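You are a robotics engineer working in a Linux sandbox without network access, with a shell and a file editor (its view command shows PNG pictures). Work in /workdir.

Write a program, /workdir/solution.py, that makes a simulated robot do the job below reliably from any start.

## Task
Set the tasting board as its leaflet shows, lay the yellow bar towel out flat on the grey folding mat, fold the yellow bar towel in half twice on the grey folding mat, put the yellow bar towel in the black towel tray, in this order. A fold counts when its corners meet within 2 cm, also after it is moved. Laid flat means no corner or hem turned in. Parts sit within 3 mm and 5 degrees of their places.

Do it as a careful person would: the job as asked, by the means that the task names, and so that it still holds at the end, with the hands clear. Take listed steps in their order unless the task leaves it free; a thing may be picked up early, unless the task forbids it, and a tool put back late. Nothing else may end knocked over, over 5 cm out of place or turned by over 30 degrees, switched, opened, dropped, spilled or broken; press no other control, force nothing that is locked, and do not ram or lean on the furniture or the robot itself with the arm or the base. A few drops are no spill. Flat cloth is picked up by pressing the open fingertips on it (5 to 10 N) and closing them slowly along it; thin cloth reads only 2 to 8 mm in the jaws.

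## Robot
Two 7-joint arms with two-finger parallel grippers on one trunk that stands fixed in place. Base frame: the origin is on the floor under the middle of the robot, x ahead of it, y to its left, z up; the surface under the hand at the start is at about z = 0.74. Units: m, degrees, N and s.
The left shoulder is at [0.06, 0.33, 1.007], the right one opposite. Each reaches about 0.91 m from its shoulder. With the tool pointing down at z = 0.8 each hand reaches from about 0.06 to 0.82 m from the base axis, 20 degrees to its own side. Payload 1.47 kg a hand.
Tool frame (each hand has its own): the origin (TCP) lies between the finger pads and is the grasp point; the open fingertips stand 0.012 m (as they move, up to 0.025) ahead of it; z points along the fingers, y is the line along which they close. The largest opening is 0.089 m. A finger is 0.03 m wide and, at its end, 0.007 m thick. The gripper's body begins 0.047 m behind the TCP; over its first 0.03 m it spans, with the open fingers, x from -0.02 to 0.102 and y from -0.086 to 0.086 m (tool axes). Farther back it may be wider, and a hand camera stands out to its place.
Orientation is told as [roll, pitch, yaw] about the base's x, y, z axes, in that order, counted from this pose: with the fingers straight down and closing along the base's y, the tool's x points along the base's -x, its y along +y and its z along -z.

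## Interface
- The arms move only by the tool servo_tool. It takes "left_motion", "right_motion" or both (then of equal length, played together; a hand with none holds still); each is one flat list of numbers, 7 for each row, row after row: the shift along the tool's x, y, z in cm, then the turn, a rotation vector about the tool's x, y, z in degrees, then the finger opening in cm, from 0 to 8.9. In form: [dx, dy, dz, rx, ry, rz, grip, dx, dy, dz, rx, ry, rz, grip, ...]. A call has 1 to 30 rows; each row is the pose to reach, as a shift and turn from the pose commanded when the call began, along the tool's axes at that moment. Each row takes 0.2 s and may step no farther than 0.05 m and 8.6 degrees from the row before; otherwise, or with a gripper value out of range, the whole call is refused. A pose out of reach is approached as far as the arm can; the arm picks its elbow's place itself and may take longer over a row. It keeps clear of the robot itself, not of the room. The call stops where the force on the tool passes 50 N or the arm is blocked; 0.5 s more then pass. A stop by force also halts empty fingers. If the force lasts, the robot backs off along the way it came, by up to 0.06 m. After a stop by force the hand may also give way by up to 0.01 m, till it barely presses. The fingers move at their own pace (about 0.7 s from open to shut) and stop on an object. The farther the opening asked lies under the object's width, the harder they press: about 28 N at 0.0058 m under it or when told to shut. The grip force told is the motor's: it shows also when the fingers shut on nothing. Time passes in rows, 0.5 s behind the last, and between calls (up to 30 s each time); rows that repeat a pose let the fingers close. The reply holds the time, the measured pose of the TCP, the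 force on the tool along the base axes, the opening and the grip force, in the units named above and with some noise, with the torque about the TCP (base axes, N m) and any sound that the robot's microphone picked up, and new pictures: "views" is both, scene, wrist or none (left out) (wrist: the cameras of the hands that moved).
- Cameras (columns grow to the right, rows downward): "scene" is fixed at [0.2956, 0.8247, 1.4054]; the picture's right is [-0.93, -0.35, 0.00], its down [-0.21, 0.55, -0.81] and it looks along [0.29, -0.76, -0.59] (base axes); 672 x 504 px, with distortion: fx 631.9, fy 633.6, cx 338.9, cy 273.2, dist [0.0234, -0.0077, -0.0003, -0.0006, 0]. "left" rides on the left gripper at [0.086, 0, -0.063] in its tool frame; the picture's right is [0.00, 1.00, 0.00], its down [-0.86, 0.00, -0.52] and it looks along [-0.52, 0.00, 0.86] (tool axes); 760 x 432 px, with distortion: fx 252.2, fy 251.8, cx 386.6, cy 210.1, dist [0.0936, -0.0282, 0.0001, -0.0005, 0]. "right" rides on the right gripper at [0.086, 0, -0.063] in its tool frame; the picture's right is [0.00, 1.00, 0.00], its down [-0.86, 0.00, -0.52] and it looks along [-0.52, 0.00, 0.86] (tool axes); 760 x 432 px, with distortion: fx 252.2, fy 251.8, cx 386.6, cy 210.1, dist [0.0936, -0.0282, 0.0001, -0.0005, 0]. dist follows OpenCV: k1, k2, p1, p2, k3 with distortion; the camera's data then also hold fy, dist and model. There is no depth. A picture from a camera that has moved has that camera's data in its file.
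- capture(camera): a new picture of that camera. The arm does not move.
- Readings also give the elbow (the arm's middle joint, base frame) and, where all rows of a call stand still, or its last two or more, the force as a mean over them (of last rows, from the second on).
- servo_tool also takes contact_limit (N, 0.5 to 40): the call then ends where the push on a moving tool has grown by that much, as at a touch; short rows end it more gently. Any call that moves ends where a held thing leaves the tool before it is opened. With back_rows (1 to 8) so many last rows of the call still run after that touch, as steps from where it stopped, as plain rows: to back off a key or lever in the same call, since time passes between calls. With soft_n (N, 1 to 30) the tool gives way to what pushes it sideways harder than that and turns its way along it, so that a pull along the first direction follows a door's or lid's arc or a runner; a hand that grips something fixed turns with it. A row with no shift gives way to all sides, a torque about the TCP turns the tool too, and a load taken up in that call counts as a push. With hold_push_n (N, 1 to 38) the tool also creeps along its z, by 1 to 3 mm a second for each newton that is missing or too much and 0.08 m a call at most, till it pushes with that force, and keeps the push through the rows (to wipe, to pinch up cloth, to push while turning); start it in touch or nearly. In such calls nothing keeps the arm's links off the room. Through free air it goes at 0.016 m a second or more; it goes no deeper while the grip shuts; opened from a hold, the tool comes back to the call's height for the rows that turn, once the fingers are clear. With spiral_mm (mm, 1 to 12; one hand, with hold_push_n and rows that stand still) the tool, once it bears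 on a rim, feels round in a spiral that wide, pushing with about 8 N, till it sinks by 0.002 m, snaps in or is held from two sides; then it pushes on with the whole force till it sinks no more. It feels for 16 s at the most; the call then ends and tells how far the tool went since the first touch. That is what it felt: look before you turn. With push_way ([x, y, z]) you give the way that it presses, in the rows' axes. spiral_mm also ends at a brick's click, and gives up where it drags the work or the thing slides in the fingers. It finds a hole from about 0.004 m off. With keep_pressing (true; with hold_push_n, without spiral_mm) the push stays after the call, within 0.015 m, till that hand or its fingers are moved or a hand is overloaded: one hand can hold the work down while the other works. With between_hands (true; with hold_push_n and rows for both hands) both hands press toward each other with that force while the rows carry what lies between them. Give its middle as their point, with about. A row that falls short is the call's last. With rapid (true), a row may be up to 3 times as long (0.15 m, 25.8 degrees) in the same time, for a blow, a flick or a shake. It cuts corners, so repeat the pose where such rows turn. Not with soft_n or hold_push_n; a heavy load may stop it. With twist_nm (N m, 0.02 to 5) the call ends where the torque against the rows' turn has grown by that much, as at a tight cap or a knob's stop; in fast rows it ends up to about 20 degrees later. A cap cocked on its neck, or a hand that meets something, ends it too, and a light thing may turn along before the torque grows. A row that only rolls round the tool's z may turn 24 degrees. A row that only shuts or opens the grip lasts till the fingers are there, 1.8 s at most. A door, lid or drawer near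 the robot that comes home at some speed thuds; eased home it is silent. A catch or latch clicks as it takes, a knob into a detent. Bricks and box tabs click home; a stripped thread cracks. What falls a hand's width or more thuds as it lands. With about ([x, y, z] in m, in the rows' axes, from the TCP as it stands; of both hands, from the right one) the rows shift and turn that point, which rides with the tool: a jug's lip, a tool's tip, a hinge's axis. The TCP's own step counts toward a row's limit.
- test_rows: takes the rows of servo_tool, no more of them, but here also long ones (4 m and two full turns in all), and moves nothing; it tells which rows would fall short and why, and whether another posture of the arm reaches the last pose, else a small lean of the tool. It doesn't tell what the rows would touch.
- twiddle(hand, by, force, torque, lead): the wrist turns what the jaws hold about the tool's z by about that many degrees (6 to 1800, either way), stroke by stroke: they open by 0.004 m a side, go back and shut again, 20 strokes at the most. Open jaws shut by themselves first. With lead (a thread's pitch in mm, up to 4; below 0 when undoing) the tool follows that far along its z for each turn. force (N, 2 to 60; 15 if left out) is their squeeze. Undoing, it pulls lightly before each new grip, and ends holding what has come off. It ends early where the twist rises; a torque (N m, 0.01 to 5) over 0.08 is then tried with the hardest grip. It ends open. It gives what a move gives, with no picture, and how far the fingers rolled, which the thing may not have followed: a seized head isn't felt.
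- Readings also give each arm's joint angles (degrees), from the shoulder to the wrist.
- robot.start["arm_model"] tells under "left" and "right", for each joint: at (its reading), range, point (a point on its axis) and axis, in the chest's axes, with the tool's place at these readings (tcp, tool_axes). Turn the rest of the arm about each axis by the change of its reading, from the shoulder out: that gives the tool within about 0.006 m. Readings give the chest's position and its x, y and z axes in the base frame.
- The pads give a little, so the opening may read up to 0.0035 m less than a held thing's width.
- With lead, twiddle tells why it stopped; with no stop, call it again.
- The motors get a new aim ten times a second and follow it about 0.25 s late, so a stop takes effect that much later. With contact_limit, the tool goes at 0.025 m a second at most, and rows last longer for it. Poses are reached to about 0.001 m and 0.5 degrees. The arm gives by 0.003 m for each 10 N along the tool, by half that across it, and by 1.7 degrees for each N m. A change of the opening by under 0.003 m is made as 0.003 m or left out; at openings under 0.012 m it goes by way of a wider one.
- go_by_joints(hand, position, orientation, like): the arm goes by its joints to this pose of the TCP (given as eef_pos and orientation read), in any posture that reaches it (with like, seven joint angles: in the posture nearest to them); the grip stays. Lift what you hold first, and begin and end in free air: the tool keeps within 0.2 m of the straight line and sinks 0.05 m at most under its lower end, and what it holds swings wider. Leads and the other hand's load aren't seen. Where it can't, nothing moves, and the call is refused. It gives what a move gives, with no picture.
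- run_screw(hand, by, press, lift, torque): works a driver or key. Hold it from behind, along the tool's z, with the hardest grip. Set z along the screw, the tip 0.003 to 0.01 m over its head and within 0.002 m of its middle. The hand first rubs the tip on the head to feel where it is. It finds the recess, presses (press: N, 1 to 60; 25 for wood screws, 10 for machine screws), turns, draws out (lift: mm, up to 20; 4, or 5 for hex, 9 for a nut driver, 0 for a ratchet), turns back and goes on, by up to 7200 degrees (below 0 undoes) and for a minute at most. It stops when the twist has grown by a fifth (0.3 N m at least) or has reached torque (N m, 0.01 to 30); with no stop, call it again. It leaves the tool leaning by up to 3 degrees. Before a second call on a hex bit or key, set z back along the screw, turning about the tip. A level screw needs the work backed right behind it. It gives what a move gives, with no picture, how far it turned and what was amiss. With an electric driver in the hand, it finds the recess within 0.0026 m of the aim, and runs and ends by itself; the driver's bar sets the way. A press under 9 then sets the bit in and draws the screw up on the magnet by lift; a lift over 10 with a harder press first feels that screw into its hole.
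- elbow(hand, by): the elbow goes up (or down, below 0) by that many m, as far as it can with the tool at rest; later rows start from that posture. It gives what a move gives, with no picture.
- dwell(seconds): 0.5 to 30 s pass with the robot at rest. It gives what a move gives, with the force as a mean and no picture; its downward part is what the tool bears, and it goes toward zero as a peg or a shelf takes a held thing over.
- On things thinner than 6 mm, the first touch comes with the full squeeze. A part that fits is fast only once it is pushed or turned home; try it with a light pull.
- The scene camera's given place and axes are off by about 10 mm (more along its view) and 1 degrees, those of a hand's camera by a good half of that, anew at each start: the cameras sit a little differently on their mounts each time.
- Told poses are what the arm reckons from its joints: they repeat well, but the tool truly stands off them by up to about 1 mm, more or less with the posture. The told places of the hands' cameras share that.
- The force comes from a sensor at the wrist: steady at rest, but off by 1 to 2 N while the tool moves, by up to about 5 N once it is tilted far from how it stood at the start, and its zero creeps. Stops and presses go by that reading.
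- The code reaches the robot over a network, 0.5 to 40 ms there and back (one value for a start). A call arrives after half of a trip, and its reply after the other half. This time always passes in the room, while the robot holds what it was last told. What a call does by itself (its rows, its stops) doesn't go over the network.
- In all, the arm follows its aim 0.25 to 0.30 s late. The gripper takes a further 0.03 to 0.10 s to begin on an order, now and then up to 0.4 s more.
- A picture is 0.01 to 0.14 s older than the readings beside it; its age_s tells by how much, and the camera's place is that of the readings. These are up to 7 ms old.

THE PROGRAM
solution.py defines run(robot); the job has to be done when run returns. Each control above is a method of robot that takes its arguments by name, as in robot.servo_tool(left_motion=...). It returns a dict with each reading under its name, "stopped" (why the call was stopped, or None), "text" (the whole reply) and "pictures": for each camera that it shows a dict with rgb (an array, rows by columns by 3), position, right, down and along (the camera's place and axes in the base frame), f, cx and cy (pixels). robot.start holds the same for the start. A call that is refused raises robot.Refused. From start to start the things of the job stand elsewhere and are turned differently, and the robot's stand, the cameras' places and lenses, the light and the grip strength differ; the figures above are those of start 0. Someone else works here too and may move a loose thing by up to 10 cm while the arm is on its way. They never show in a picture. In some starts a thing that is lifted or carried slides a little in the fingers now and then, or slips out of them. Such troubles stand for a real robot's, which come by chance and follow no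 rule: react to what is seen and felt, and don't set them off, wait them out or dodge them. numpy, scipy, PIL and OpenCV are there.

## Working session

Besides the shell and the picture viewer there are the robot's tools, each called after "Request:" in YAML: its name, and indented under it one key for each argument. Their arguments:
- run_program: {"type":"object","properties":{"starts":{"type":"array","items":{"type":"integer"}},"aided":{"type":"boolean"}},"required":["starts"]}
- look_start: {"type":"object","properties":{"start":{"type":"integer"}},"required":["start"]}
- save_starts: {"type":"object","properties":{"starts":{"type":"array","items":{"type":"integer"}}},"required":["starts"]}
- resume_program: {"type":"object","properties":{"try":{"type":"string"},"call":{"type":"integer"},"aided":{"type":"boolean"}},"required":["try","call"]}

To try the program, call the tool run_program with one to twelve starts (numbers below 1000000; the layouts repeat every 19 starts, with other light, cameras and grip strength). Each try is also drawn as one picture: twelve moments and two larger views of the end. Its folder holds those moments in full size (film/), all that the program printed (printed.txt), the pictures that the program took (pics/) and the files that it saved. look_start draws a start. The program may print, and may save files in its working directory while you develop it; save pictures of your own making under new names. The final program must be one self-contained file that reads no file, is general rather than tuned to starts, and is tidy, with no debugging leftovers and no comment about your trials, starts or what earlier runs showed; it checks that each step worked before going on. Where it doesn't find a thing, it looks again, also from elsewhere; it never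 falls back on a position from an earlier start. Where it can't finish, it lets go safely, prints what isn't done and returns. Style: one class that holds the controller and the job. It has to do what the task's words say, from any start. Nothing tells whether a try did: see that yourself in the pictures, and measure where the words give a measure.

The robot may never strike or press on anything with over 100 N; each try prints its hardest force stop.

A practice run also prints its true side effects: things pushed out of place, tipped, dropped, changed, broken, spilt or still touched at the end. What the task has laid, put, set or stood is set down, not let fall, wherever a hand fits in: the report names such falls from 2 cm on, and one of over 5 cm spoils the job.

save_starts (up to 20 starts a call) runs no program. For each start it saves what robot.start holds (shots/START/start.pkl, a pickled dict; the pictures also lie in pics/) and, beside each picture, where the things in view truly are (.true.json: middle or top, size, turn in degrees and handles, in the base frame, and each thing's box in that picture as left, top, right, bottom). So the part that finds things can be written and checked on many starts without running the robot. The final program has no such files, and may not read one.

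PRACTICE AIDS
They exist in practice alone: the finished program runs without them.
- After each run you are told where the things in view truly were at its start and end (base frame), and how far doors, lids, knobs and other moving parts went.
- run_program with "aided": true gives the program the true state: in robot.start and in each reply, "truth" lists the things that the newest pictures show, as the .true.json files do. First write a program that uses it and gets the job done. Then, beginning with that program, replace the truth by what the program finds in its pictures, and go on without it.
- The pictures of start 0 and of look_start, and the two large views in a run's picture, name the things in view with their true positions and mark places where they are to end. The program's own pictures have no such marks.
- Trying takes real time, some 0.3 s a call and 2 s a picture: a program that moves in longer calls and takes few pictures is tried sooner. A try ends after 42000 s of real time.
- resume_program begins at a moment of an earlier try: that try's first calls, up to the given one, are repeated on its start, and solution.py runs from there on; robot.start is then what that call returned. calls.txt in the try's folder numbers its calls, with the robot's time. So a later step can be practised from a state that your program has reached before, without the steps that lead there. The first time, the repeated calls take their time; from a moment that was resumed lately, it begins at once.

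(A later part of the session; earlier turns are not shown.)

```bash
cd /workdir && cat solution.py; cat dev/x.py | head -150; ls runs/146_start451; grep -v '^ *$' runs/146_start451/log.txt | cut -c1-220 | grep -v 'servo_tool' | head -120
```

```text
import sys; sys.path.insert(0,'/workdir/dev')
import dbg  # 31ba6b8d
TEXT=r'''
V=START%3; log('V',V)
variant2([
 [(.185,.065,.18,-15,20,28),(.125,.065,.13,-15,20,28),(.08,.058,.08,7.5,14,28),(.035,.046,.048,25,6,28),(.03,.057,.02,30,3,28)],
 [(.18,.065,.18,-15,24,28),(.12,.065,.13,-15,24,28),(.075,.058,.08,7.5,20,28),(.03,.047,.048,25,14,28),(.024,.059,.02,30,11,28)],
 [(.18,.065,.18,-15,24,28),(.12,.065,.13,-15,28,28),(.075,.06,.085,0,26,28),(.028,.052,.05,15,18,30),(.032,.058,.02,30,10,28)]][V])
quick(); chart=j.fold_twice(); S('folded',90); j.stow(chart); S('end',90)
j.travel({LEFT:aim(j.tray[:2,3]+(-.04,.07),.87,180)},grip=OPEN); j.look(LEFT); log('LEV')
'''
def run(robot): dbg.trial(robot,TEXT)
# helpers for aided experiments
KNOWN={}
def T(tag='',cam='scene'):
    out=j.robot.r.capture(camera=cam); j.robot.save('capture',{'camera':cam},out)
    for t in out['truth']: KNOWN[t['name']]=t
    t=KNOWN['yellow bar towel']; c=np.array(t['own_corners'])
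    d=[norm(c[a]-c[b]) for a,b in ((0,1),(3,2),(0,3),(1,2),(0,2),(1,3))]
    log('#%d %s'%(j.robot.n-1,tag),str(np.round(c*1000).astype(int).tolist()).replace(' ',''),'top',int(t['top_z']*1000),'open',t['lies_open'],'d',*[int(x*1000) for x in d],'w %.1f %.1f'%(j.width(LEFT)*1000,j.width(RIGHT)*1000))
    return c
import glob,os
def pick(first,options):
    "the option for this run, by the number of run folders"
    n=max(int(os.path.basename(d)[:3]) for d in glob.glob('/workdir/runs/[0-9]*'))
    if not os.path.basename(os.getcwd()).startswith('%03d'%n): n+=1
    P=options[(n-first)%len(options)]; log('P',n,P); return P
import pickle
def restore(run,idx):
    "take over what the job knew at a capture of an earlier try"
    j.__dict__.update(pickle.load(open('/workdir/runs/%s/rec/state_%04d.pkl'%(run,idx),'rb')))
START=int(os.getcwd().split('start')[-1]) if 'start' in os.getcwd() else 0
def quick():
    "to the flat towel, without setting the board"
    j.travel({RIGHT: REST[RIGHT]}); j.survey([]); Job.set_board=lambda s:s.survey([]); j.make_room(); j.find_tray(); j.calibrate_right()

def D(tag):
    "corner offsets from their mean"
    out=j.robot.r.capture(camera='scene'); j.robot.save('capture',{'camera':'scene'},out)
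    for t in out['truth']: KNOWN[t['name']]=t
    c=np.array(KNOWN['yellow bar towel']['own_corners']); m=c.mean(0); m[2]=c[:,2].min()
    log('#%d %s'%(j.robot.n-1,tag),np.round(m*1000).astype(int),str(np.round((c-m)*1000).astype(int).tolist()).replace(' ',''),'max',int(norm(c[:,None]-c,axis=2).max()*1000),'w %.1f %.1f'%(j.width(LEFT)*1000,j.width(RIGHT)*1000))
def S(tag,way):
    "top half's offset from the bottom half, along and to the left of a heading; and within halves"
    out=j.robot.r.capture(camera='scene'); j.robot.save('capture',{'camera':'scene'},out)
    for t in out['truth']: KNOWN[t['name']]=t
    c=np.array(KNOWN['yellow bar towel']['own_corners']); m=c.mean(0); R=np.c_[unit(way),unit(way+90)]
    r=(c-m)[:,:2]@R*1000
    tr=KNOWN.get('black towel tray',{}).get('centre',[0,0])
    log('#%d S %s'%(j.robot.n-1,tag),np.round(m*1000).astype(int),'al',np.round(r[:,0]).astype(int),'lat',np.round(r[:,1]).astype(int),'z',np.round((c[:,2]-TABLE)*1000).astype(int),'max',int(norm(c[:,None]-c,axis=2).max()*1000),'w %.1f %.1f'%(j.width(LEFT)*1000,j.width(RIGHT)*1000),'F',np.round(j.reading['left_force'],1),'tray',tr[:2])
    return r
def logged_sweep():
    plain=Job.sweep
    def sweep(s,ways,**kw):
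        (hand,poses),=ways.items()
        for k in range(0,len(poses),14):
            ok=plain(s,{hand:poses[k:k+14]},**{**kw,'rest':1}); S('tow',s.told[hand][3]-90)
        return ok
    Job.sweep=sweep
def Z(tag):
    out=j.robot.r.capture(camera='scene'); j.robot.save('capture',{'camera':'scene'},out)
    c=np.array([t for t in out['truth'] if 'own_corners' in t and 'towel' in t['name']][0]['own_corners'])
    log('#%d Z %s'%(j.robot.n-1,tag),str(np.round((c-(0,0,TABLE))*1000).astype(int).tolist()).replace(' ',''),'d',*[int(norm(c[a]-c[b])*1000) for a,b in ((0,1),(3,2),(0,3),(1,2),(0,2),(1,3))])
    return c
def over(hand,tip,inward,width,turn=0):
    yaw=easy_yaw(hand,tip)+wrap(inward+90+turn-easy_yaw(hand,tip),180)
    return lambda depth,up,w=width,side=0: aim(tip+depth*unit(inward)+side*unit(inward+90),TABLE+tip_length(w)+up,yaw)
def peek(hand,f):
    j.go(hand,f(.01,.07),rest=1); j.look(hand)
def iron(hand,tip,inward,force,depth=.012,secs=3):
    f=over(hand,tip,inward,0); j.travel({hand:f(.05,.06)},clear=0,grip=0)
    j.go(hand,f(.05,.006),pace=.02); j.go(hand,f(depth,.006),pace=.006); j.feel(hand,f(depth,-.01),3)
    j.play({hand:[(j.told[hand],0)]*int(secs*5)},hold_push_n=force); j.go(hand,j.shifted(hand,up=.03),pace=.01); peek(hand,f)
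def rub(hand,tip,inward,force,start=.05,end=-.01):
    f=over(hand,tip,inward,0); j.travel({hand:f(start,.06)},clear=0,grip=0)
    j.go(hand,f(start,.01),pace=.02); j.feel(hand,f(start,-.01),2); up=j.told[hand][2]-f(0,0)[2]
    j.play(j.steps({hand:[f(end,up)]},pace=.004),hold_push_n=force); j.go(hand,j.shifted(hand,up=.03),pace=.01); peek(hand,f)
def spreadf(hand,tip,inward,force,pin=.045,w0=.015,w1=.06):
    "the inner finger pins, the outer one strokes outward"
    f=over(hand,tip,inward,w0); j.travel({hand:f(pin-w0/2,.06)},clear=0,grip=w0)
    j.go(hand,f(pin-w0/2+.02,.008),f(pin-w0/2,.008),pace=.01); j.feel(hand,f(pin-w0/2,-.01),2); up=j.told[hand][2]-f(0,0)[2]
    j.play({hand:[(f(pin-w/2,up,w),w) for w in (w0,w0,*np.linspace(w0,w1,10),w1)]},hold_push_n=force); j.go(hand,j.shifted(hand,up=.03),pace=.01); peek(hand,f)
def straddle(tip,inward,depth=.022,span=.085,force=4,show=True,pin=0,follow=0):
    yaw=easy_yaw(LEFT,tip)+wrap(inward-easy_yaw(LEFT,tip))
    def f(w,up,d=0): return tipped(vec(*tip+(depth+d)*unit(inward),TABLE+up),yaw,(0,0),w)
    j.travel({**REST,LEFT:f(span,.08)},grip=span)
    tip=j.tip(j.see_close(LEFT,.006),tip,inward,.04); log('tip',tip*1000)
    if pin:
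        p=vec(*tip+pin*unit(inward),TABLE); g=lambda up:tipped(p+(0,0,up),easy_yaw(RIGHT,p)+wrap(inward+180-easy_yaw(RIGHT,p)),-30*unit(inward),0)
        j.travel({RIGHT:g(.03)},grip=0); j.feel(RIGHT,g(-.01),3)
    j.go(LEFT,f(span,.015)); j.feel(LEFT,f(span,-.02),2); up=j.told[LEFT][2]-f(span,0)[2]
    W=[span,*np.linspace(span,.013,14),0,0,0]; log('up',up*1000)
    for a,b in ((0,6),(6,10),(10,14),(14,18)) if show else ((0,18),):
        j.play({LEFT:[(f(w,up,follow*(span-w)/span),w) for w in W[a:b]]},hold_push_n=force)
        if show: j.look(LEFT)
    S('pinched',inward+180)
    if pin: j.go(RIGHT,j.shifted(RIGHT,.03*unit(inward),.06)); j.travel({RIGHT:REST[RIGHT]})
    return yaw
def hang_lay(inward,slope=((.17,.26),(.15,.19),(.09,.12),(.035,.05),(0,.012)),pitch=0,show=True):
    yaw0=j.told[LEFT][3]; tool=matrix(j.told[LEFT]); p0=tool[:3,3]+tool[:3,2]*tip_length(0)
    turn=wrap(heading(j.tray[:2,1])-90,180); back=turn-123.6; yaw=yaw0+wrap(back-yaw0)
    G=j.tray[:2,3]+.045*unit(turn)+.085*unit(turn+90)
    def at(xy,up,yaw,way): return tipped(vec(*xy,TABLE+up),yaw,stretching(LEFT,xy)+pitch*ramp(up,.03,.22)*unit(way))
    j.sweep({LEFT:[at(p0[:2]+d*unit(inward),u,yaw0,inward) for d,u in ((.01,.05),(.06,.16),(.1,.27),(.1,.33))]},pace=.02,rest=3); S('hung',inward+180)
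    if show: j.travel({RIGHT:aim(p0[:2]+(-.1,-.36),.93,-270+0,(0,55))},grip=OPEN); j.look(RIGHT); j.travel({RIGHT:REST[RIGHT]})
    way=[at(G+d*unit(back),u,yaw,back) for d,u in slope]
    j.sweep({LEFT:[at(G+slope[0][0]*unit(back),.33,yaw,back),way[0]]},pace=.02,rest=3); S('over',back+180)
    for w in way[1:]:
        j.sweep({LEFT:[w]},pace=.015,rest=1); S('lay',back+180)
    j.look(LEFT); j.release({LEFT:None},.05); S('released',90); j.look(LEFT)
def smooth(tip,inward,depth=.055,force=3,w0=.03,w1=.05):
    yaw=easy_yaw(LEFT,tip)+wrap(inward-easy_yaw(LEFT,tip)); xy=tip+depth*unit(inward)
    def f(w,up): return tipped(vec(*xy,TABLE+.004+up),yaw,stretching(LEFT,xy),w)
    j.travel({LEFT:f(w0,.06)},grip=w0,clear=0)
    j.play({LEFT:[(f(w,u),w) for w,u in np.linspace((w0,.05),(w1,.014),6)]}); j.feel(LEFT,f(w1,-.01),2); up=j.told[LEFT][2]-f(w1,0)[2]; log('up',up*1000); j.look(LEFT)
    j.play({LEFT:[(f(w,up),w) for w in (w1,*np.linspace(w1,OPEN,9),OPEN)]},hold_push_n=force); j.look(LEFT)
    j.go(LEFT,j.shifted(LEFT,up=.07),pace=.02); S('smoothed',90); j.look(LEFT)
def pat(tip,inward,depth=.012,force=5,start=.04):
    yaw=easy_yaw(LEFT,tip)+wrap(inward-easy_yaw(LEFT,tip))
    def f(d,up): xy=tip+d*unit(inward); return tipped(vec(*xy,TABLE+.004+up),yaw,stretching(LEFT,xy),0)
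    j.travel({LEFT:f(start,.06)},grip=0,clear=0); j.go(LEFT,f(start,.016),f(depth,.012),pace=.008); j.feel(LEFT,f(depth,-.01),force)
    j.go(LEFT,j.shifted(LEFT,up=.07),pace=.02); S('patted',90); j.look(LEFT)
def logged_tow():
    tow=Job.tow
    def towing(s,way,knots):
        plain=Job.sweep
        def sweep(s,ways,**kw):
            (hand,poses),=ways.items()
            for k in range(0,len(poses),20):
                ok=plain(s,{hand:poses[k:k+20]},**{**kw,'rest':1}); S('tow',90)
            return ok
        Job.sweep=sweep
        try: return tow(s,way,knots)
        finally: Job.sweep=plain
    Job.tow=towing
def hemof(chart):
    middle,size,turn=cv2.minAreaRect(chart['rim'].astype(np.float32)); way=90+wrap(turn+90*(size[1]>size[0])-90,180)
    return middle+max(size)/2*unit(way),way
def nip(hem,way,depth,thick,force=6,out=.01,show=True,thick1=None,dive=0):
    span=depth+out; thick1=thick if thick1 is None else thick1
    def f(width,up):
        t=np.interp(width,(.013,span),(thick1,thick))
        roll=np.degrees(np.arcsin(t/(max(width,.013)+.007))); ahead,down=width/2*unit(roll)
        return tipped(vec(*hem+(ahead-depth)*unit(way),TABLE+t+up-down),way+90,stretching(LEFT,hem)-roll*unit(way),width)
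    j.travel({**REST,LEFT:f(span,.08)},grip=span); hem=j.edge(j.see_close(LEFT,.008),hem,way+180)
    j.go(LEFT,f(span,.025)); j.feel(LEFT,f(span,-.02),2); up=j.told[LEFT][2]-f(span,0)[2]
    W=[span,span,*np.linspace(span,.013,9),0,0,0]
    for a,b in ((0,3),(3,6),(6,8),(8,11),(11,14)) if show else ((0,14),):
        j.play({LEFT:[(f(w,up),w) for w in W[a:b]]},hold_push_n=force)
        r=j.reading; tq=np.array(r['left_ft_torque'])@matrix(j.told[LEFT])[:3,0]
        log('  w %.1f dz %.1f Fz %.1f tq %.3f'%(j.width(LEFT)*1000,(j.pose(LEFT)[2]-f(W[b-1],0)[2])*1000,r['left_force'][2],tq))
        if show: j.look(LEFT)
    j.go(LEFT,j.shifted(LEFT,.015*unit(way),.004),pace=.005,rest=1); S('tug',way)
    j.go(LEFT,j.shifted(LEFT,.01*unit(way),.04),pace=.01,rest=1); S('lift',way); j.look(LEFT)
    j.go(LEFT,j.shifted(LEFT,0*unit(way),-.04),pace=.01,rest=1)
    j.release({LEFT:way},.036); S('released',way)
def nip2(hem,way,depth,T=(.004,.0045,.0038),force=10,dive=.001,out=.01,show=True):
    span=depth+out
    def f(width,up):
        w=max(width,.005); t=np.interp(w,(.005,.013,.03),T)
        roll=np.degrees(np.arcsin(t/(w+.007))); ahead,down=w/2*unit(roll)
        return tipped(vec(*hem+(ahead-depth)*unit(way),TABLE+t+up-down-dive*(width==0)),way+90,stretching(LEFT,hem)-roll*unit(way),w)
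calls.txt
film
film.png
log.txt
main.py
pics
printed.txt
rec
solution.py
V 1
#5 look left [[638,101,741],[703,-44,743],[692,-173,743],[632,33,742]] top 765 open 0.44 d 158 214 68 129 279 104
#7 look left [[638,101,741],[703,-44,743],[692,-173,743],[632,33,742]] top 765 open 0.44 d 158 214 68 129 279 104
#9 look left [[638,101,741],[703,-44,743],[692,-173,743],[632,33,742]] top 765 open 0.44 d 158 214 68 129 279 104
#11 look left [[638,101,741],[703,-44,743],[692,-173,743],[632,33,742]] top 765 open 0.44 d 158 214 68 129 279 104
#13 look left [[638,101,741],[703,-44,743],[692,-173,743],[632,33,742]] top 765 open 0.44 d 158 214 68 129 279 104
#15 look left [[638,101,741],[703,-44,743],[692,-173,743],[632,33,742]] top 765 open 0.44 d 158 214 68 129 279 104
#17 look left [[638,101,741],[703,-44,743],[692,-173,743],[632,33,742]] top 765 open 0.44 d 158 214 68 129 279 104
  t37 calibrate 0.972 [  2.247   6.007 -11.321   3.558   1.995   3.359]
#20 look left [[638,101,741],[703,-44,743],[692,-173,743],[632,33,742]] top 765 open 0.44 d 158 214 68 129 279 104
#23 look right [[638,101,741],[703,-44,743],[692,-173,743],[632,33,742]] top 765 open 0.44 d 158 214 68 129 279 104
#25 look right [[638,101,741],[703,-44,743],[692,-173,743],[632,33,742]] top 765 open 0.44 d 158 214 68 129 279 104
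#27 look right [[638,101,741],[703,-44,743],[692,-173,743],[632,33,742]] top 765 open 0.44 d 158 214 68 129 279 104
#29 look right [[638,101,741],[703,-44,743],[692,-173,743],[632,33,742]] top 765 open 0.44 d 158 214 68 129 279 104
  t63 calibrate 0.897 [10.164  4.928  1.021  0.337 -0.265  2.33 ]
#31 look right [[638,101,741],[703,-44,743],[692,-173,743],[632,33,742]] top 765 open 0.44 d 158 214 68 129 279 104
#33 look right [[638,101,741],[703,-44,743],[692,-173,743],[632,33,742]] top 765 open 0.44 d 158 214 68 129 279 104
  t70 flat? blunt [ 0.198 -0.784  0.198 40.989] misfit [ -58.376 -134.143    1.851 -272.589    9.542]
  t70 corners [(array([ 0.703, -0.042]), 1.0), (array([0.638, 0.099]), 0.92), (array([ 0.811, -0.021]), 0.4), (array([ 0.811, -0.021]), 0.4), (array([ 0.689, -0.27 ]), 0.4), (array([ 0.689, -0.27 ]), 0.4)]
  t70 pair {'worth': np.float64(0.8279903966188431), 'hem': 'short', 'order': ('left', 'right'), 'draw': array([-0.,  0.]), 'short': None, 'yaws': {'left': (np.float64(191.42550659179688), np.float64(225.0)), 'right': (n
#36 look left [[638,101,741],[703,-44,743],[692,-173,743],[632,33,742]] top 765 open 0.44 d 158 214 68 129 279 104
  t78 corner left [0.638 0.099] [array([0.638, 0.101])]
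  t84 gather [0.0]
#44 look left [[632,74,741],[703,-44,743],[692,-173,743],[633,33,750]] top 765 open 0.42 d 137 214 41 129 254 104
  t90 corner left [0.638 0.099] [array([0.639, 0.073])]
  t97 gather [6.0]
#51 look right [[629,38,757],[702,-41,743],[691,-170,743],[633,31,757]] top 782 open 0.4 d 108 209 8 129 217 100
  t104 corner right [ 0.703 -0.042] [array([ 0.702, -0.037])]
  t111 gather [2.4]
  t121 taut 0.224 0.9
#66 look right [[240,-46,741],[263,-266,750],[664,-243,741],[639,26,742]] top 767 open 0.97 d 221 270 405 401 467 476
  t137 flat? blunt [ 1.399 -0.008  4.213  7.026] misfit [ 141.135 -140.95   128.591 -181.503   21.366]
  t137 corners [(array([ 0.232, -0.049]), 0.98), (array([0.636, 0.025]), 1.0), (array([ 0.66 , -0.243]), 0.93), (array([ 0.263, -0.275]), 0.88)]
  t137 pair {'worth': np.float64(2.670566587484138), 'hem': 'long', 'order': ('right', 'left'), 'draw': array([-0., -0.]), 'short': None, 'yaws': {'left': (np.float64(142.6633670176258), np.float64(225.0)), 'right': (np.
#69 look right [[240,-46,741],[263,-266,750],[664,-243,741],[639,26,742]] top 767 open 0.97 d 221 270 405 401 467 476
  t141 corner right [ 0.232 -0.049] [array([ 0.241, -0.067])]
  t147 gather [2.0]
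#76 look left [[264,-75,759],[263,-266,750],[664,-243,741],[639,26,742]] top 784 open 0.95 d 191 270 388 401 434 476
  t153 corner left [0.636 0.025] [array([0.638, 0.026])]
  t161 gather [2.4]
  t176 taut 0.398 1.25
#91 !! ['stopped in row 4 (left hand): the force on the tool passed its limit at 51 N (the readings are from after the stop); the commanded pose is now the measured one']
#96 look right [[303,-401,741],[506,-411,750],[558,-11,741],[311,-20,751]] top 773 open 0.92 d 203 247 381 403 465 436
#98 look right [[303,-401,741],[506,-411,750],[558,-11,741],[311,-20,751]] top 773 open 0.92 d 203 247 381 403 465 436
  t194 flat? blunt [6.278 2.041 8.434 2.041] misfit [  0.489  -9.097 -28.898 -39.776  17.331]
  t194 corners [(array([ 0.287, -0.027]), 0.9), (array([ 0.557, -0.011]), 0.97), (array([ 0.516, -0.41 ]), 0.86), (array([ 0.275, -0.397]), 0.97)]
  t194 pair {'worth': np.float64(2.5892832536067107), 'hem': 'long', 'order': ('right', 'left'), 'draw': array([-0., -0.]), 'short': None, 'yaws': {'left': (np.float64(45.73956824383848), np.float64(45.0)), 'right': (np.
#101 look right [[303,-401,741],[506,-411,750],[558,-11,741],[311,-20,751]] top 773 open 0.92 d 203 247 381 403 465 436
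  t199 corner right [ 0.275 -0.397] [array([ 0.273, -0.387])]
  t206 gather [2.8]
#108 look left [[323,-387,769],[504,-414,750],[556,-15,741],[310,-20,751]] top 777 open 0.9 d 183 246 367 402 439 439
  t214 corner left [ 0.287 -0.027] [array([ 0.297, -0.027])]
  t220 gather [6.8]
  t231 taut 0.34 1.45
#123 look right [[326,-403,741],[524,-401,750],[546,2,741],[293,-16,751]] top 768 open 0.89 d 198 253 388 403 460 448
#125 look right [[326,-403,741],[524,-401,750],[546,2,741],[293,-16,751]] top 768 open 0.89 d 198 253 388 403 460 448
  t247 flat? blunt [24.655  2.724  9.104  2.07 ] misfit [-13.733  -9.099 -33.97  -30.182  15.534]
#144 look right [[327,-403,741],[530,-408,749],[545,1,741],[303,-33,745]] top 772 open 0.88 d 203 244 370 409 459 438
#146 look right [[327,-403,741],[530,-408,749],[545,1,741],[303,-33,745]] top 772 open 0.88 d 203 244 370 409 459 438
  t298 flat? blunt [31.719  2.728  1.314  3.435] misfit [-35.005   0.067 -33.103 -30.508  19.816]
  t298 corners [(array([ 0.311, -0.016]), 0.6), (array([ 0.545, -0.   ]), 0.95), (array([ 0.531, -0.41 ]), 0.98), (array([ 0.295, -0.395]), 0.94)]
  t298 pair {'worth': np.float64(2.4172363839436937), 'hem': 'long', 'order': ('right', 'left'), 'draw': array([-0., -0.]), 'short': None, 'yaws': {'left': (np.float64(135.946028879116), np.float64(45.0)), 'right': (np.f
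#149 look right [[327,-403,741],[530,-408,749],[545,1,741],[303,-32,745]] top 771 open 0.88 d 203 244 371 409 459 439
  t303 corner right [ 0.531 -0.41 ] [array([ 0.529, -0.409])]
  t310 gather [2.4]
#156 look left [[330,-408,741],[507,-380,772],[546,0,741],[303,-33,745]] top 772 open 0.88 d 181 245 375 383 461 403
  t316 corner left [ 0.545 -0.   ] [array([0.547, 0.001])]
  t324 gather [2.4]
  t335 taut 0.38 1.25
#171 look right [[558,-420,744],[294,-399,752],[312,-29,759],[552,-11,754]] top 763 open 0.99 d 264 240 409 370 462 465
#173 look right [[558,-420,744],[294,-399,752],[312,-29,759],[552,-11,754]] top 763 open 0.99 d 264 240 409 370 462 465
  t351 flat? blunt [21.113  1.314 -1.515  9.799] misfit [ -3.004   2.929  -4.062 -29.066  17.27 ]
#190 look right [[555,-426,743],[281,-411,748],[322,-46,759],[553,-15,754]] top 769 open 0.99 d 274 233 411 367 446 480
#192 look right [[555,-426,743],[281,-411,748],[322,-46,759],[553,-15,754]] top 769 open 0.99 d 274 233 411 367 446 480
  t399 flat? blunt [30.295 -0.101 -0.101 -0.101] misfit [ -2.561   5.848   6.091 -36.138  14.925]
  t399 corners [(array([ 0.292, -0.04 ]), 0.6), (array([ 0.558, -0.01 ]), 1.0), (array([ 0.554, -0.426]), 1.0), (array([ 0.278, -0.414]), 1.0)]
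  t399 pair {'worth': np.float64(2.5930987430320425), 'hem': 'long', 'order': ('right', 'left'), 'draw': array([-0., -0.]), 'short': None, 'yaws': {'left': (np.float64(137.96445394561698), np.float64(45.0)), 'right': (np
#195 look right [[555,-426,743],[281,-411,748],[322,-46,759],[553,-15,754]] top 769 open 0.99 d 274 233 411 367 446 480
  t404 corner right [ 0.554 -0.426] [array([ 0.554, -0.426])]
  t411 gather [2.0]
#202 look left [[526,-402,772],[287,-414,748],[321,-47,760],[555,-18,754]] top 772 open 0.97 d 240 235 385 368 410 478
  t417 corner left [ 0.558 -0.01 ] [array([ 0.552, -0.014])]
  t424 gather [2.0]
  t437 taut 0.386 1.45
#220 look right [[285,-409,751],[556,-405,746],[555,3,741],[296,-15,766]] top 766 open 1.0 d 271 260 394 408 492 469
#222 look right [[285,-409,751],[556,-405,746],[555,3,741],[296,-15,766]] top 766 open 1.0 d 271 260 394 408 492 469
  t458 flat? blunt [ 9.799  5.556 -0.101  1.314] misfit [-3.521 -3.07   5.893 -2.191  8.997]
#246 look right [[284,-411,742],[557,-404,745],[555,4,741],[299,-19,767]] top 767 open 0.99 d 273 258 393 408 495 463
#248 look right [[284,-411,742],[557,-404,745],[555,4,741],[299,-19,767]] top 767 open 0.99 d 273 258 393 408 495 463
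  t520 flat? blunt [10.515  4.14  -1.516  2.726] misfit [ -5.757  -2.839   2.551 -10.65   12.832]
#257 look right [[279,-401,743],[551,-386,746],[539,21,741],[284,-9,767]] top 767 open 1.0 d 272 258 392 407 495 462
#259 look right [[279,-401,743],[551,-386,746],[539,21,741],[284,-9,767]] top 767 open 1.0 d 272 258 392 407 495 462
  t546 flat? blunt [16.171  4.86  -0.102  0.618] misfit [-3.403 -4.805  3.245 -8.011 13.005]
  t546 corners [(array([0.275, 0.001]), 0.73), (array([0.541, 0.017]), 0.92), (array([ 0.552, -0.388]), 1.0), (array([ 0.279, -0.401]), 0.99)]
  t546 pair {'worth': np.float64(2.380381434440952), 'hem': 'long', 'order': ('left', 'right'), 'draw': array([-0.,  0.]), 'short': None, 'yaws': {'left': (np.float64(137.5312110064753), np.float64(45.0)), 'right': (np.f
#263 look left [[279,-401,743],[551,-386,746],[539,21,741],[284,-10,767]] top 767 open 1.0 d 272 258 391 407 495 461
  t554 corner left [0.541 0.017] [array([0.539, 0.02 ])]
  t561 gather [0.0]
#271 look left [[279,-401,743],[551,-386,746],[539,21,741],[284,-10,767]] top 767 open 1.0 d 272 258 391 407 495 461
  t566 corner left [0.541 0.017] [array([0.539, 0.02 ])]
  t573 gather [0.0]
  t577 mishap a corner of the towel is missed
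#281 look right [[279,-401,743],[551,-386,746],[539,21,741],[284,-10,767]] top 767 open 1.0 d 272 258 391 407 495 461
#283 look right [[279,-401,743],[551,-386,746],[539,21,741],[284,-10,767]] top 767 open 1.0 d 272 258 391 407 495 461
  t589 flat? blunt [16.171  3.445 -0.102 -0.102] misfit [-4.063 -3.831  4.163 -8.235 12.738]
#302 look right [[279,-401,742],[551,-386,745],[538,21,741],[301,-24,768]] top 768 open 0.99 d 272 242 378 407 495 440
#304 look right [[279,-401,742],[551,-386,745],[538,21,741],[301,-24,768]] top 768 open 0.99 d 272 242 378 407 495 440
  t639 flat? blunt [23.941  4.142 -0.101 -0.101] misfit [ -5.388  -5.081   4.106 -30.238  18.071]
Traceback (most recent call last):
  File "/workdir/dev/dbg.py", line 34, in launch
    if step: step(j,g)
             ~~~~^^^^^
  File "/workdir/dev/dbg.py", line 40, in step
    g.update(j=j,log=log); exec(compile(open('/workdir/dev/x.py').read(),'x.py','exec'),g); exec(compile(text,'trial','exec'),g)
                                                                                            ~~~~^^^^^^^^^^^^^^^^^^^^^^^^^^^^^^^^
  File "trial", line 7, in <module>
  File "main.py", line 1791, in fold_twice
    chart = self.fold(self.fold_lengthwise, self.lay_out(), *sizes[:2])
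                                            ~~~~~~~~~~~~^^
  File "main.py", line 1513, in lay_out
```

View /workdir/runs/146_start451/film.png

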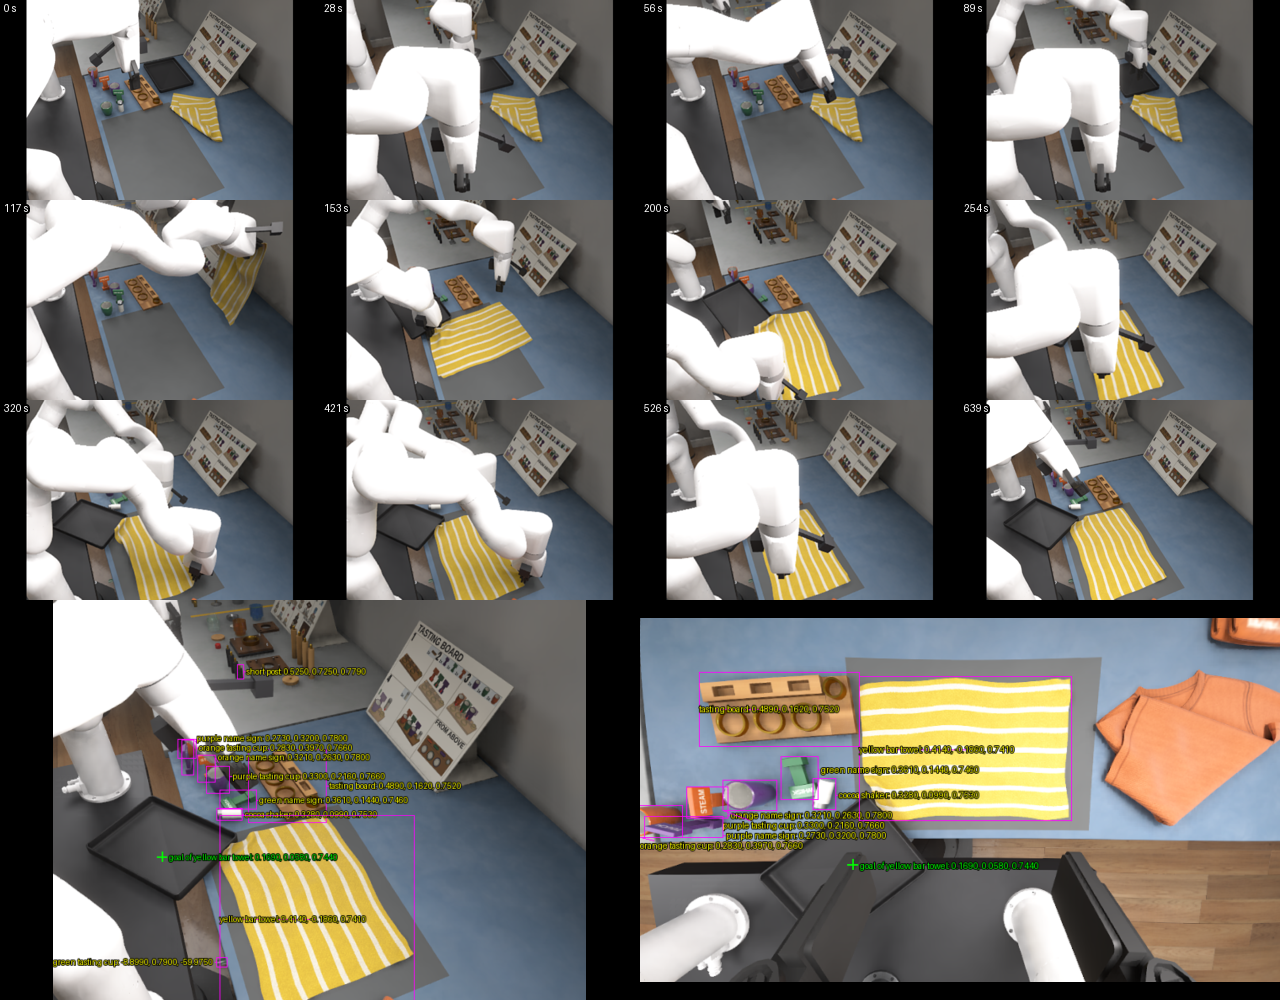

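```bash
cd /workdir && cat tmp/pics.py | head -40; python tmp/pics.py tmp/a.png 2 1 - 146_start451:20,66,76,96; sed -n 85,97p runs/146_start451/calls.txt | cut -c1-300
```

```text
import sys,glob,pickle,cv2,numpy as np
# pics.py out cols scale crop|- dir:idx,idx ...
out,cols,sc,crop=sys.argv[1],int(sys.argv[2]),float(sys.argv[3]),sys.argv[4]; ims=[]
for a in sys.argv[5:]:
    d,ix=a.split(':')
    for i in ix.split(','):
        n,kw,o=pickle.load(open(glob.glob('/workdir/runs/%s/rec/%04d*'%(d,int(i)))[0],'rb')); im=o['pictures'][kw['camera']]['rgb'][:,:,::-1]
        if crop!='-': c=list(map(int,crop.split(','))); im=im[c[1]:c[3],c[0]:c[2]]
        im=cv2.resize(im,None,fx=sc,fy=sc,interpolation=cv2.INTER_CUBIC if sc>1 else cv2.INTER_AREA); cv2.putText(im,d.split('t')[-1]+' #'+i,(4,16),0,.5,(0,0,255),1); ims.append(im)
H=max(i.shape[0] for i in ims);W=max(i.shape[1] for i in ims); o=np.zeros(((len(ims)+cols-1)//cols*H,cols*W,3),np.uint8)
for k,i in enumerate(ims): o[k//cols*H:k//cols*H+i.shape[0],k%cols*W:k%cols*W+i.shape[1]]=i
cv2.imwrite(out,o)
85 171.3 s servo_tool
86 172.5 s servo_tool
87 173.7 s servo_tool
88 174.8 s servo_tool
89 175.9 s servo_tool
90 180.1 s servo_tool
91 181.4 s servo_tool
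92 183.6 s servo_tool
93 189.1 s servo_tool
94 190.7 s go_by_joints
95 192.2 s go_by_joints
96 192.3 s capture
97 194.5 s servo_tool
```

```bash
cd /workdir && python tmp/pics.py tmp/a.png 2 1 - 146_start451:20,33,36,44,51,66; ls runs/146_start451/film; cat src/20_arms.py
```

```text
00_0s.png
01_28s.png
02_56s.png
03_89s.png
04_117s.png
05_153s.png
06_200s.png
07_254s.png
08_320s.png
09_421s.png
10_526s.png
11_639s.png
class Job:
    """The arms' controller, the eyes and the steps of the job. A step that fails raises RuntimeError."""

    def __init__(self, robot):
        self.robot = robot
        self.reading = robot.start
        self.grip = {hand: self.width(hand) for hand in HANDS}
        self.told = {hand: unmatrix(self.tool(hand), self.wrist_yaw(hand)) for hand in HANDS}
        self.mount = {hand: np.zeros(6) for hand in HANDS}
        self.dice = np.random.default_rng(0)
        self.board = self.mat = self.tray = None
        self.parts = {}
        self.held = None
        self.laid_corners = []

    # ------------------------------------------------------------------ arms

    def tool(self, hand):
        tool = np.eye(4)
        turn = Rotation.from_euler('xyz', self.reading[hand + '_orientation'], degrees=True)
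        tool[:3, :3], tool[:3, 3] = turn.as_matrix() * (-1, 1, -1), self.reading[hand + '_eef_pos']
        return tool

    def wrist_yaw(self, hand):
        """Roughly the hand's yaw, counted through whole turns as the last joint stands."""
        return easy_yaw(hand, self.reading[hand + '_eef_pos']) + SIDE[hand] * self.reading[hand + '_joint angles'][6]

    def pose(self, hand):
        return unmatrix(self.tool(hand), self.told[hand][3])

    def shifted(self, hand, xy=(0, 0), up=0.0):
        return self.told[hand] + (*xy, up, 0, 0, 0)

    def width(self, hand):
        return self.reading[hand + '_width']

    @staticmethod
    def rows(origin, steps):
        """The controller's rows for (pose, opening) steps."""
        rows = []
        for pose, width in steps:
            step = np.linalg.inv(matrix(origin)) @ matrix(pose)
            turn = Rotation.from_matrix(step[:3, :3]).as_rotvec(degrees=True)
            rows += [*step[:3, 3] * 100, *turn, np.clip(width * 100, 0, 8.9)]
        return [float(number) for number in rows]

    def play(self, steps, **options):
        """Run each hand's steps, all hands together. Returns whether they ran to their end."""
        for first in range(0, min(map(len, steps.values())), 30):
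            batch = {hand: steps[hand][first:first + 30] for hand in steps}
            motions = {hand + '_motion': self.rows(self.told[hand], batch[hand]) for hand in steps}
            self.reading = self.robot.servo_tool(**motions, **options)
            ended = self.reading['stopped'] or 'out of reach' in self.reading['text']
            for hand in steps:
                goal, self.grip[hand] = batch[hand][-1]
                self.told[hand][3] = min((pose for pose, _ in batch[hand][::-1]),
                                         key=lambda pose: norm(matrix(pose) - self.tool(hand)))[3]
                error = self.pose(hand) - goal
                self.told[hand] = goal + error * (1 if ended or options or norm(error[:3]) > 0.003 else 0.3)
            if ended:
                return False
        return True

    def steps(self, ways, pace=0.04, rest=0, ease=True):
        """Even steps from where the hands are through their waypoints, which they pass together."""
        knots = {hand: np.array([self.told[hand], *way]) for hand, way in ways.items()}
        legs = np.diff(list(knots.values()), axis=1)
        cost = np.maximum(norm(legs[..., :3], axis=2) / pace, norm(legs[..., 3:], axis=2) / 7.5).max(0) + 1e-6
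        marks = np.r_[0, np.cumsum(cost)]
        speed = np.ones(int(np.ceil(marks[-1])))
        if ease and len(speed) > 1:
            speed = np.r_[0.25, 0.6, speed[2:], 0.75, 0.45, 0.15]
        times = np.r_[np.cumsum(speed) / speed.sum(), np.ones(rest)] * marks[-1]
        return {hand: [(pose, self.grip[hand]) for pose in np.stack([np.interp(times, marks, k) for k in way.T], 1)]
                for hand, way in knots.items()}

    def move(self, ways, pace=0.04, rest=0, grip=None):
        if grip is not None:
            self.grip.update(dict.fromkeys(ways, grip))
        return self.play(self.steps(ways, pace, rest))

    def go(self, hand, *way, **options):
        return self.move({hand: way or [self.told[hand]]}, **options)

    def feel(self, hand, pose, force, pace=0.004):
        """Go toward a pose until something is touched. Returns whether it was."""
        self.play(self.steps({hand: [pose]}, pace, ease=False), contact_limit=force)
        return bool(self.reading['stopped'])

    def reaches(self, hand, *way):
        """Whether the hand can follow this way from where it is."""
        steps = self.steps({hand: way}, ease=False)[hand]
        steps = steps[::-1][::len(steps) // 30 + 1][::-1]
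        reply = self.robot.test_rows(**{hand + '_motion': self.rows(self.told[hand], steps)})
        return 'would fall short' not in reply['text']

    def travel(self, goals, clear=0.93, grip=None):
        """Rise to a height that is clear of everything, cross over, and come down on the goals.

        An arm that has become twisted is straightened if its hand ends empty and high over the table.
        """
        def high(hand, pose):
            far = norm(pose[:2] - SHOULDER[hand]) > 0.66
            return pose if pose[2] >= clear else aim(pose, clear, pose[3], pose[4:] * far)

        ways = {hand: [high(hand, self.told[hand]), high(hand, goal), goal] for hand, goal in goals.items()}
        through = self.move(ways, rest=1, grip=grip)
        if self.reading['stopped']:
            return False
        for hand, goal in goals.items():
            if not through and (norm(self.pose(hand) - goal) > 8 or norm(self.pose(hand)[:3] - goal[:3]) > 0.02):
                self.untangle(hand, goal[3])
                self.go(hand, high(hand, goal), goal, rest=1)
            twisted = abs(self.reading[hand + '_joint angles'][2]) > 20
            if twisted and self.pose(hand)[2] > 1 and not (self.held or self.holds(hand)):
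                self.unwind(hand, goal)
        return through or all(norm(self.pose(hand)[:3] - goal[:3]) < 0.005 for hand, goal in goals.items())

    def untangle(self, hand, yaw):
        """Draw a hand toward its shoulder, and give its arm an easy posture there."""
        xy = SHOULDER[hand] + 0.42 * unit(heading(self.told[hand][:2] - SHOULDER[hand]))
        near = 0.8 * self.told[hand][:2] + 0.2 * xy
        self.go(hand, aim(near, max(self.told[hand][2], 0.9), self.told[hand][3]), aim(xy, 1.02, self.told[hand][3]))
        if self.pose(hand)[2] > 0.95:
            self.unwind(hand, aim(xy, 1.02, easy_yaw(hand, xy) + np.clip(yaw - easy_yaw(hand, xy), -150, 150)))

    def unwind(self, hand, pose):
        """Go by the joints to a pose in free air, in the posture that has the elbow on top."""
        way = heading(pose[:2] - SHOULDER[hand])
        like = vec(-way * SIDE[hand], -17, 0, 120, 0, 75, (pose[3] - easy_yaw(hand, pose)) * SIDE[hand])
        turn = Rotation.from_matrix(matrix(pose)[:3, :3] * (-1, 1, -1)).as_euler('xyz', degrees=True)
        try:
            self.reading = self.robot.go_by_joints(hand=hand, position=pose[:3].tolist(), orientation=turn.tolist(),
                                                   like=like.tolist())
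        except self.robot.Refused:
            return
        self.told[hand] = unmatrix(self.tool(hand), self.wrist_yaw(hand))
```

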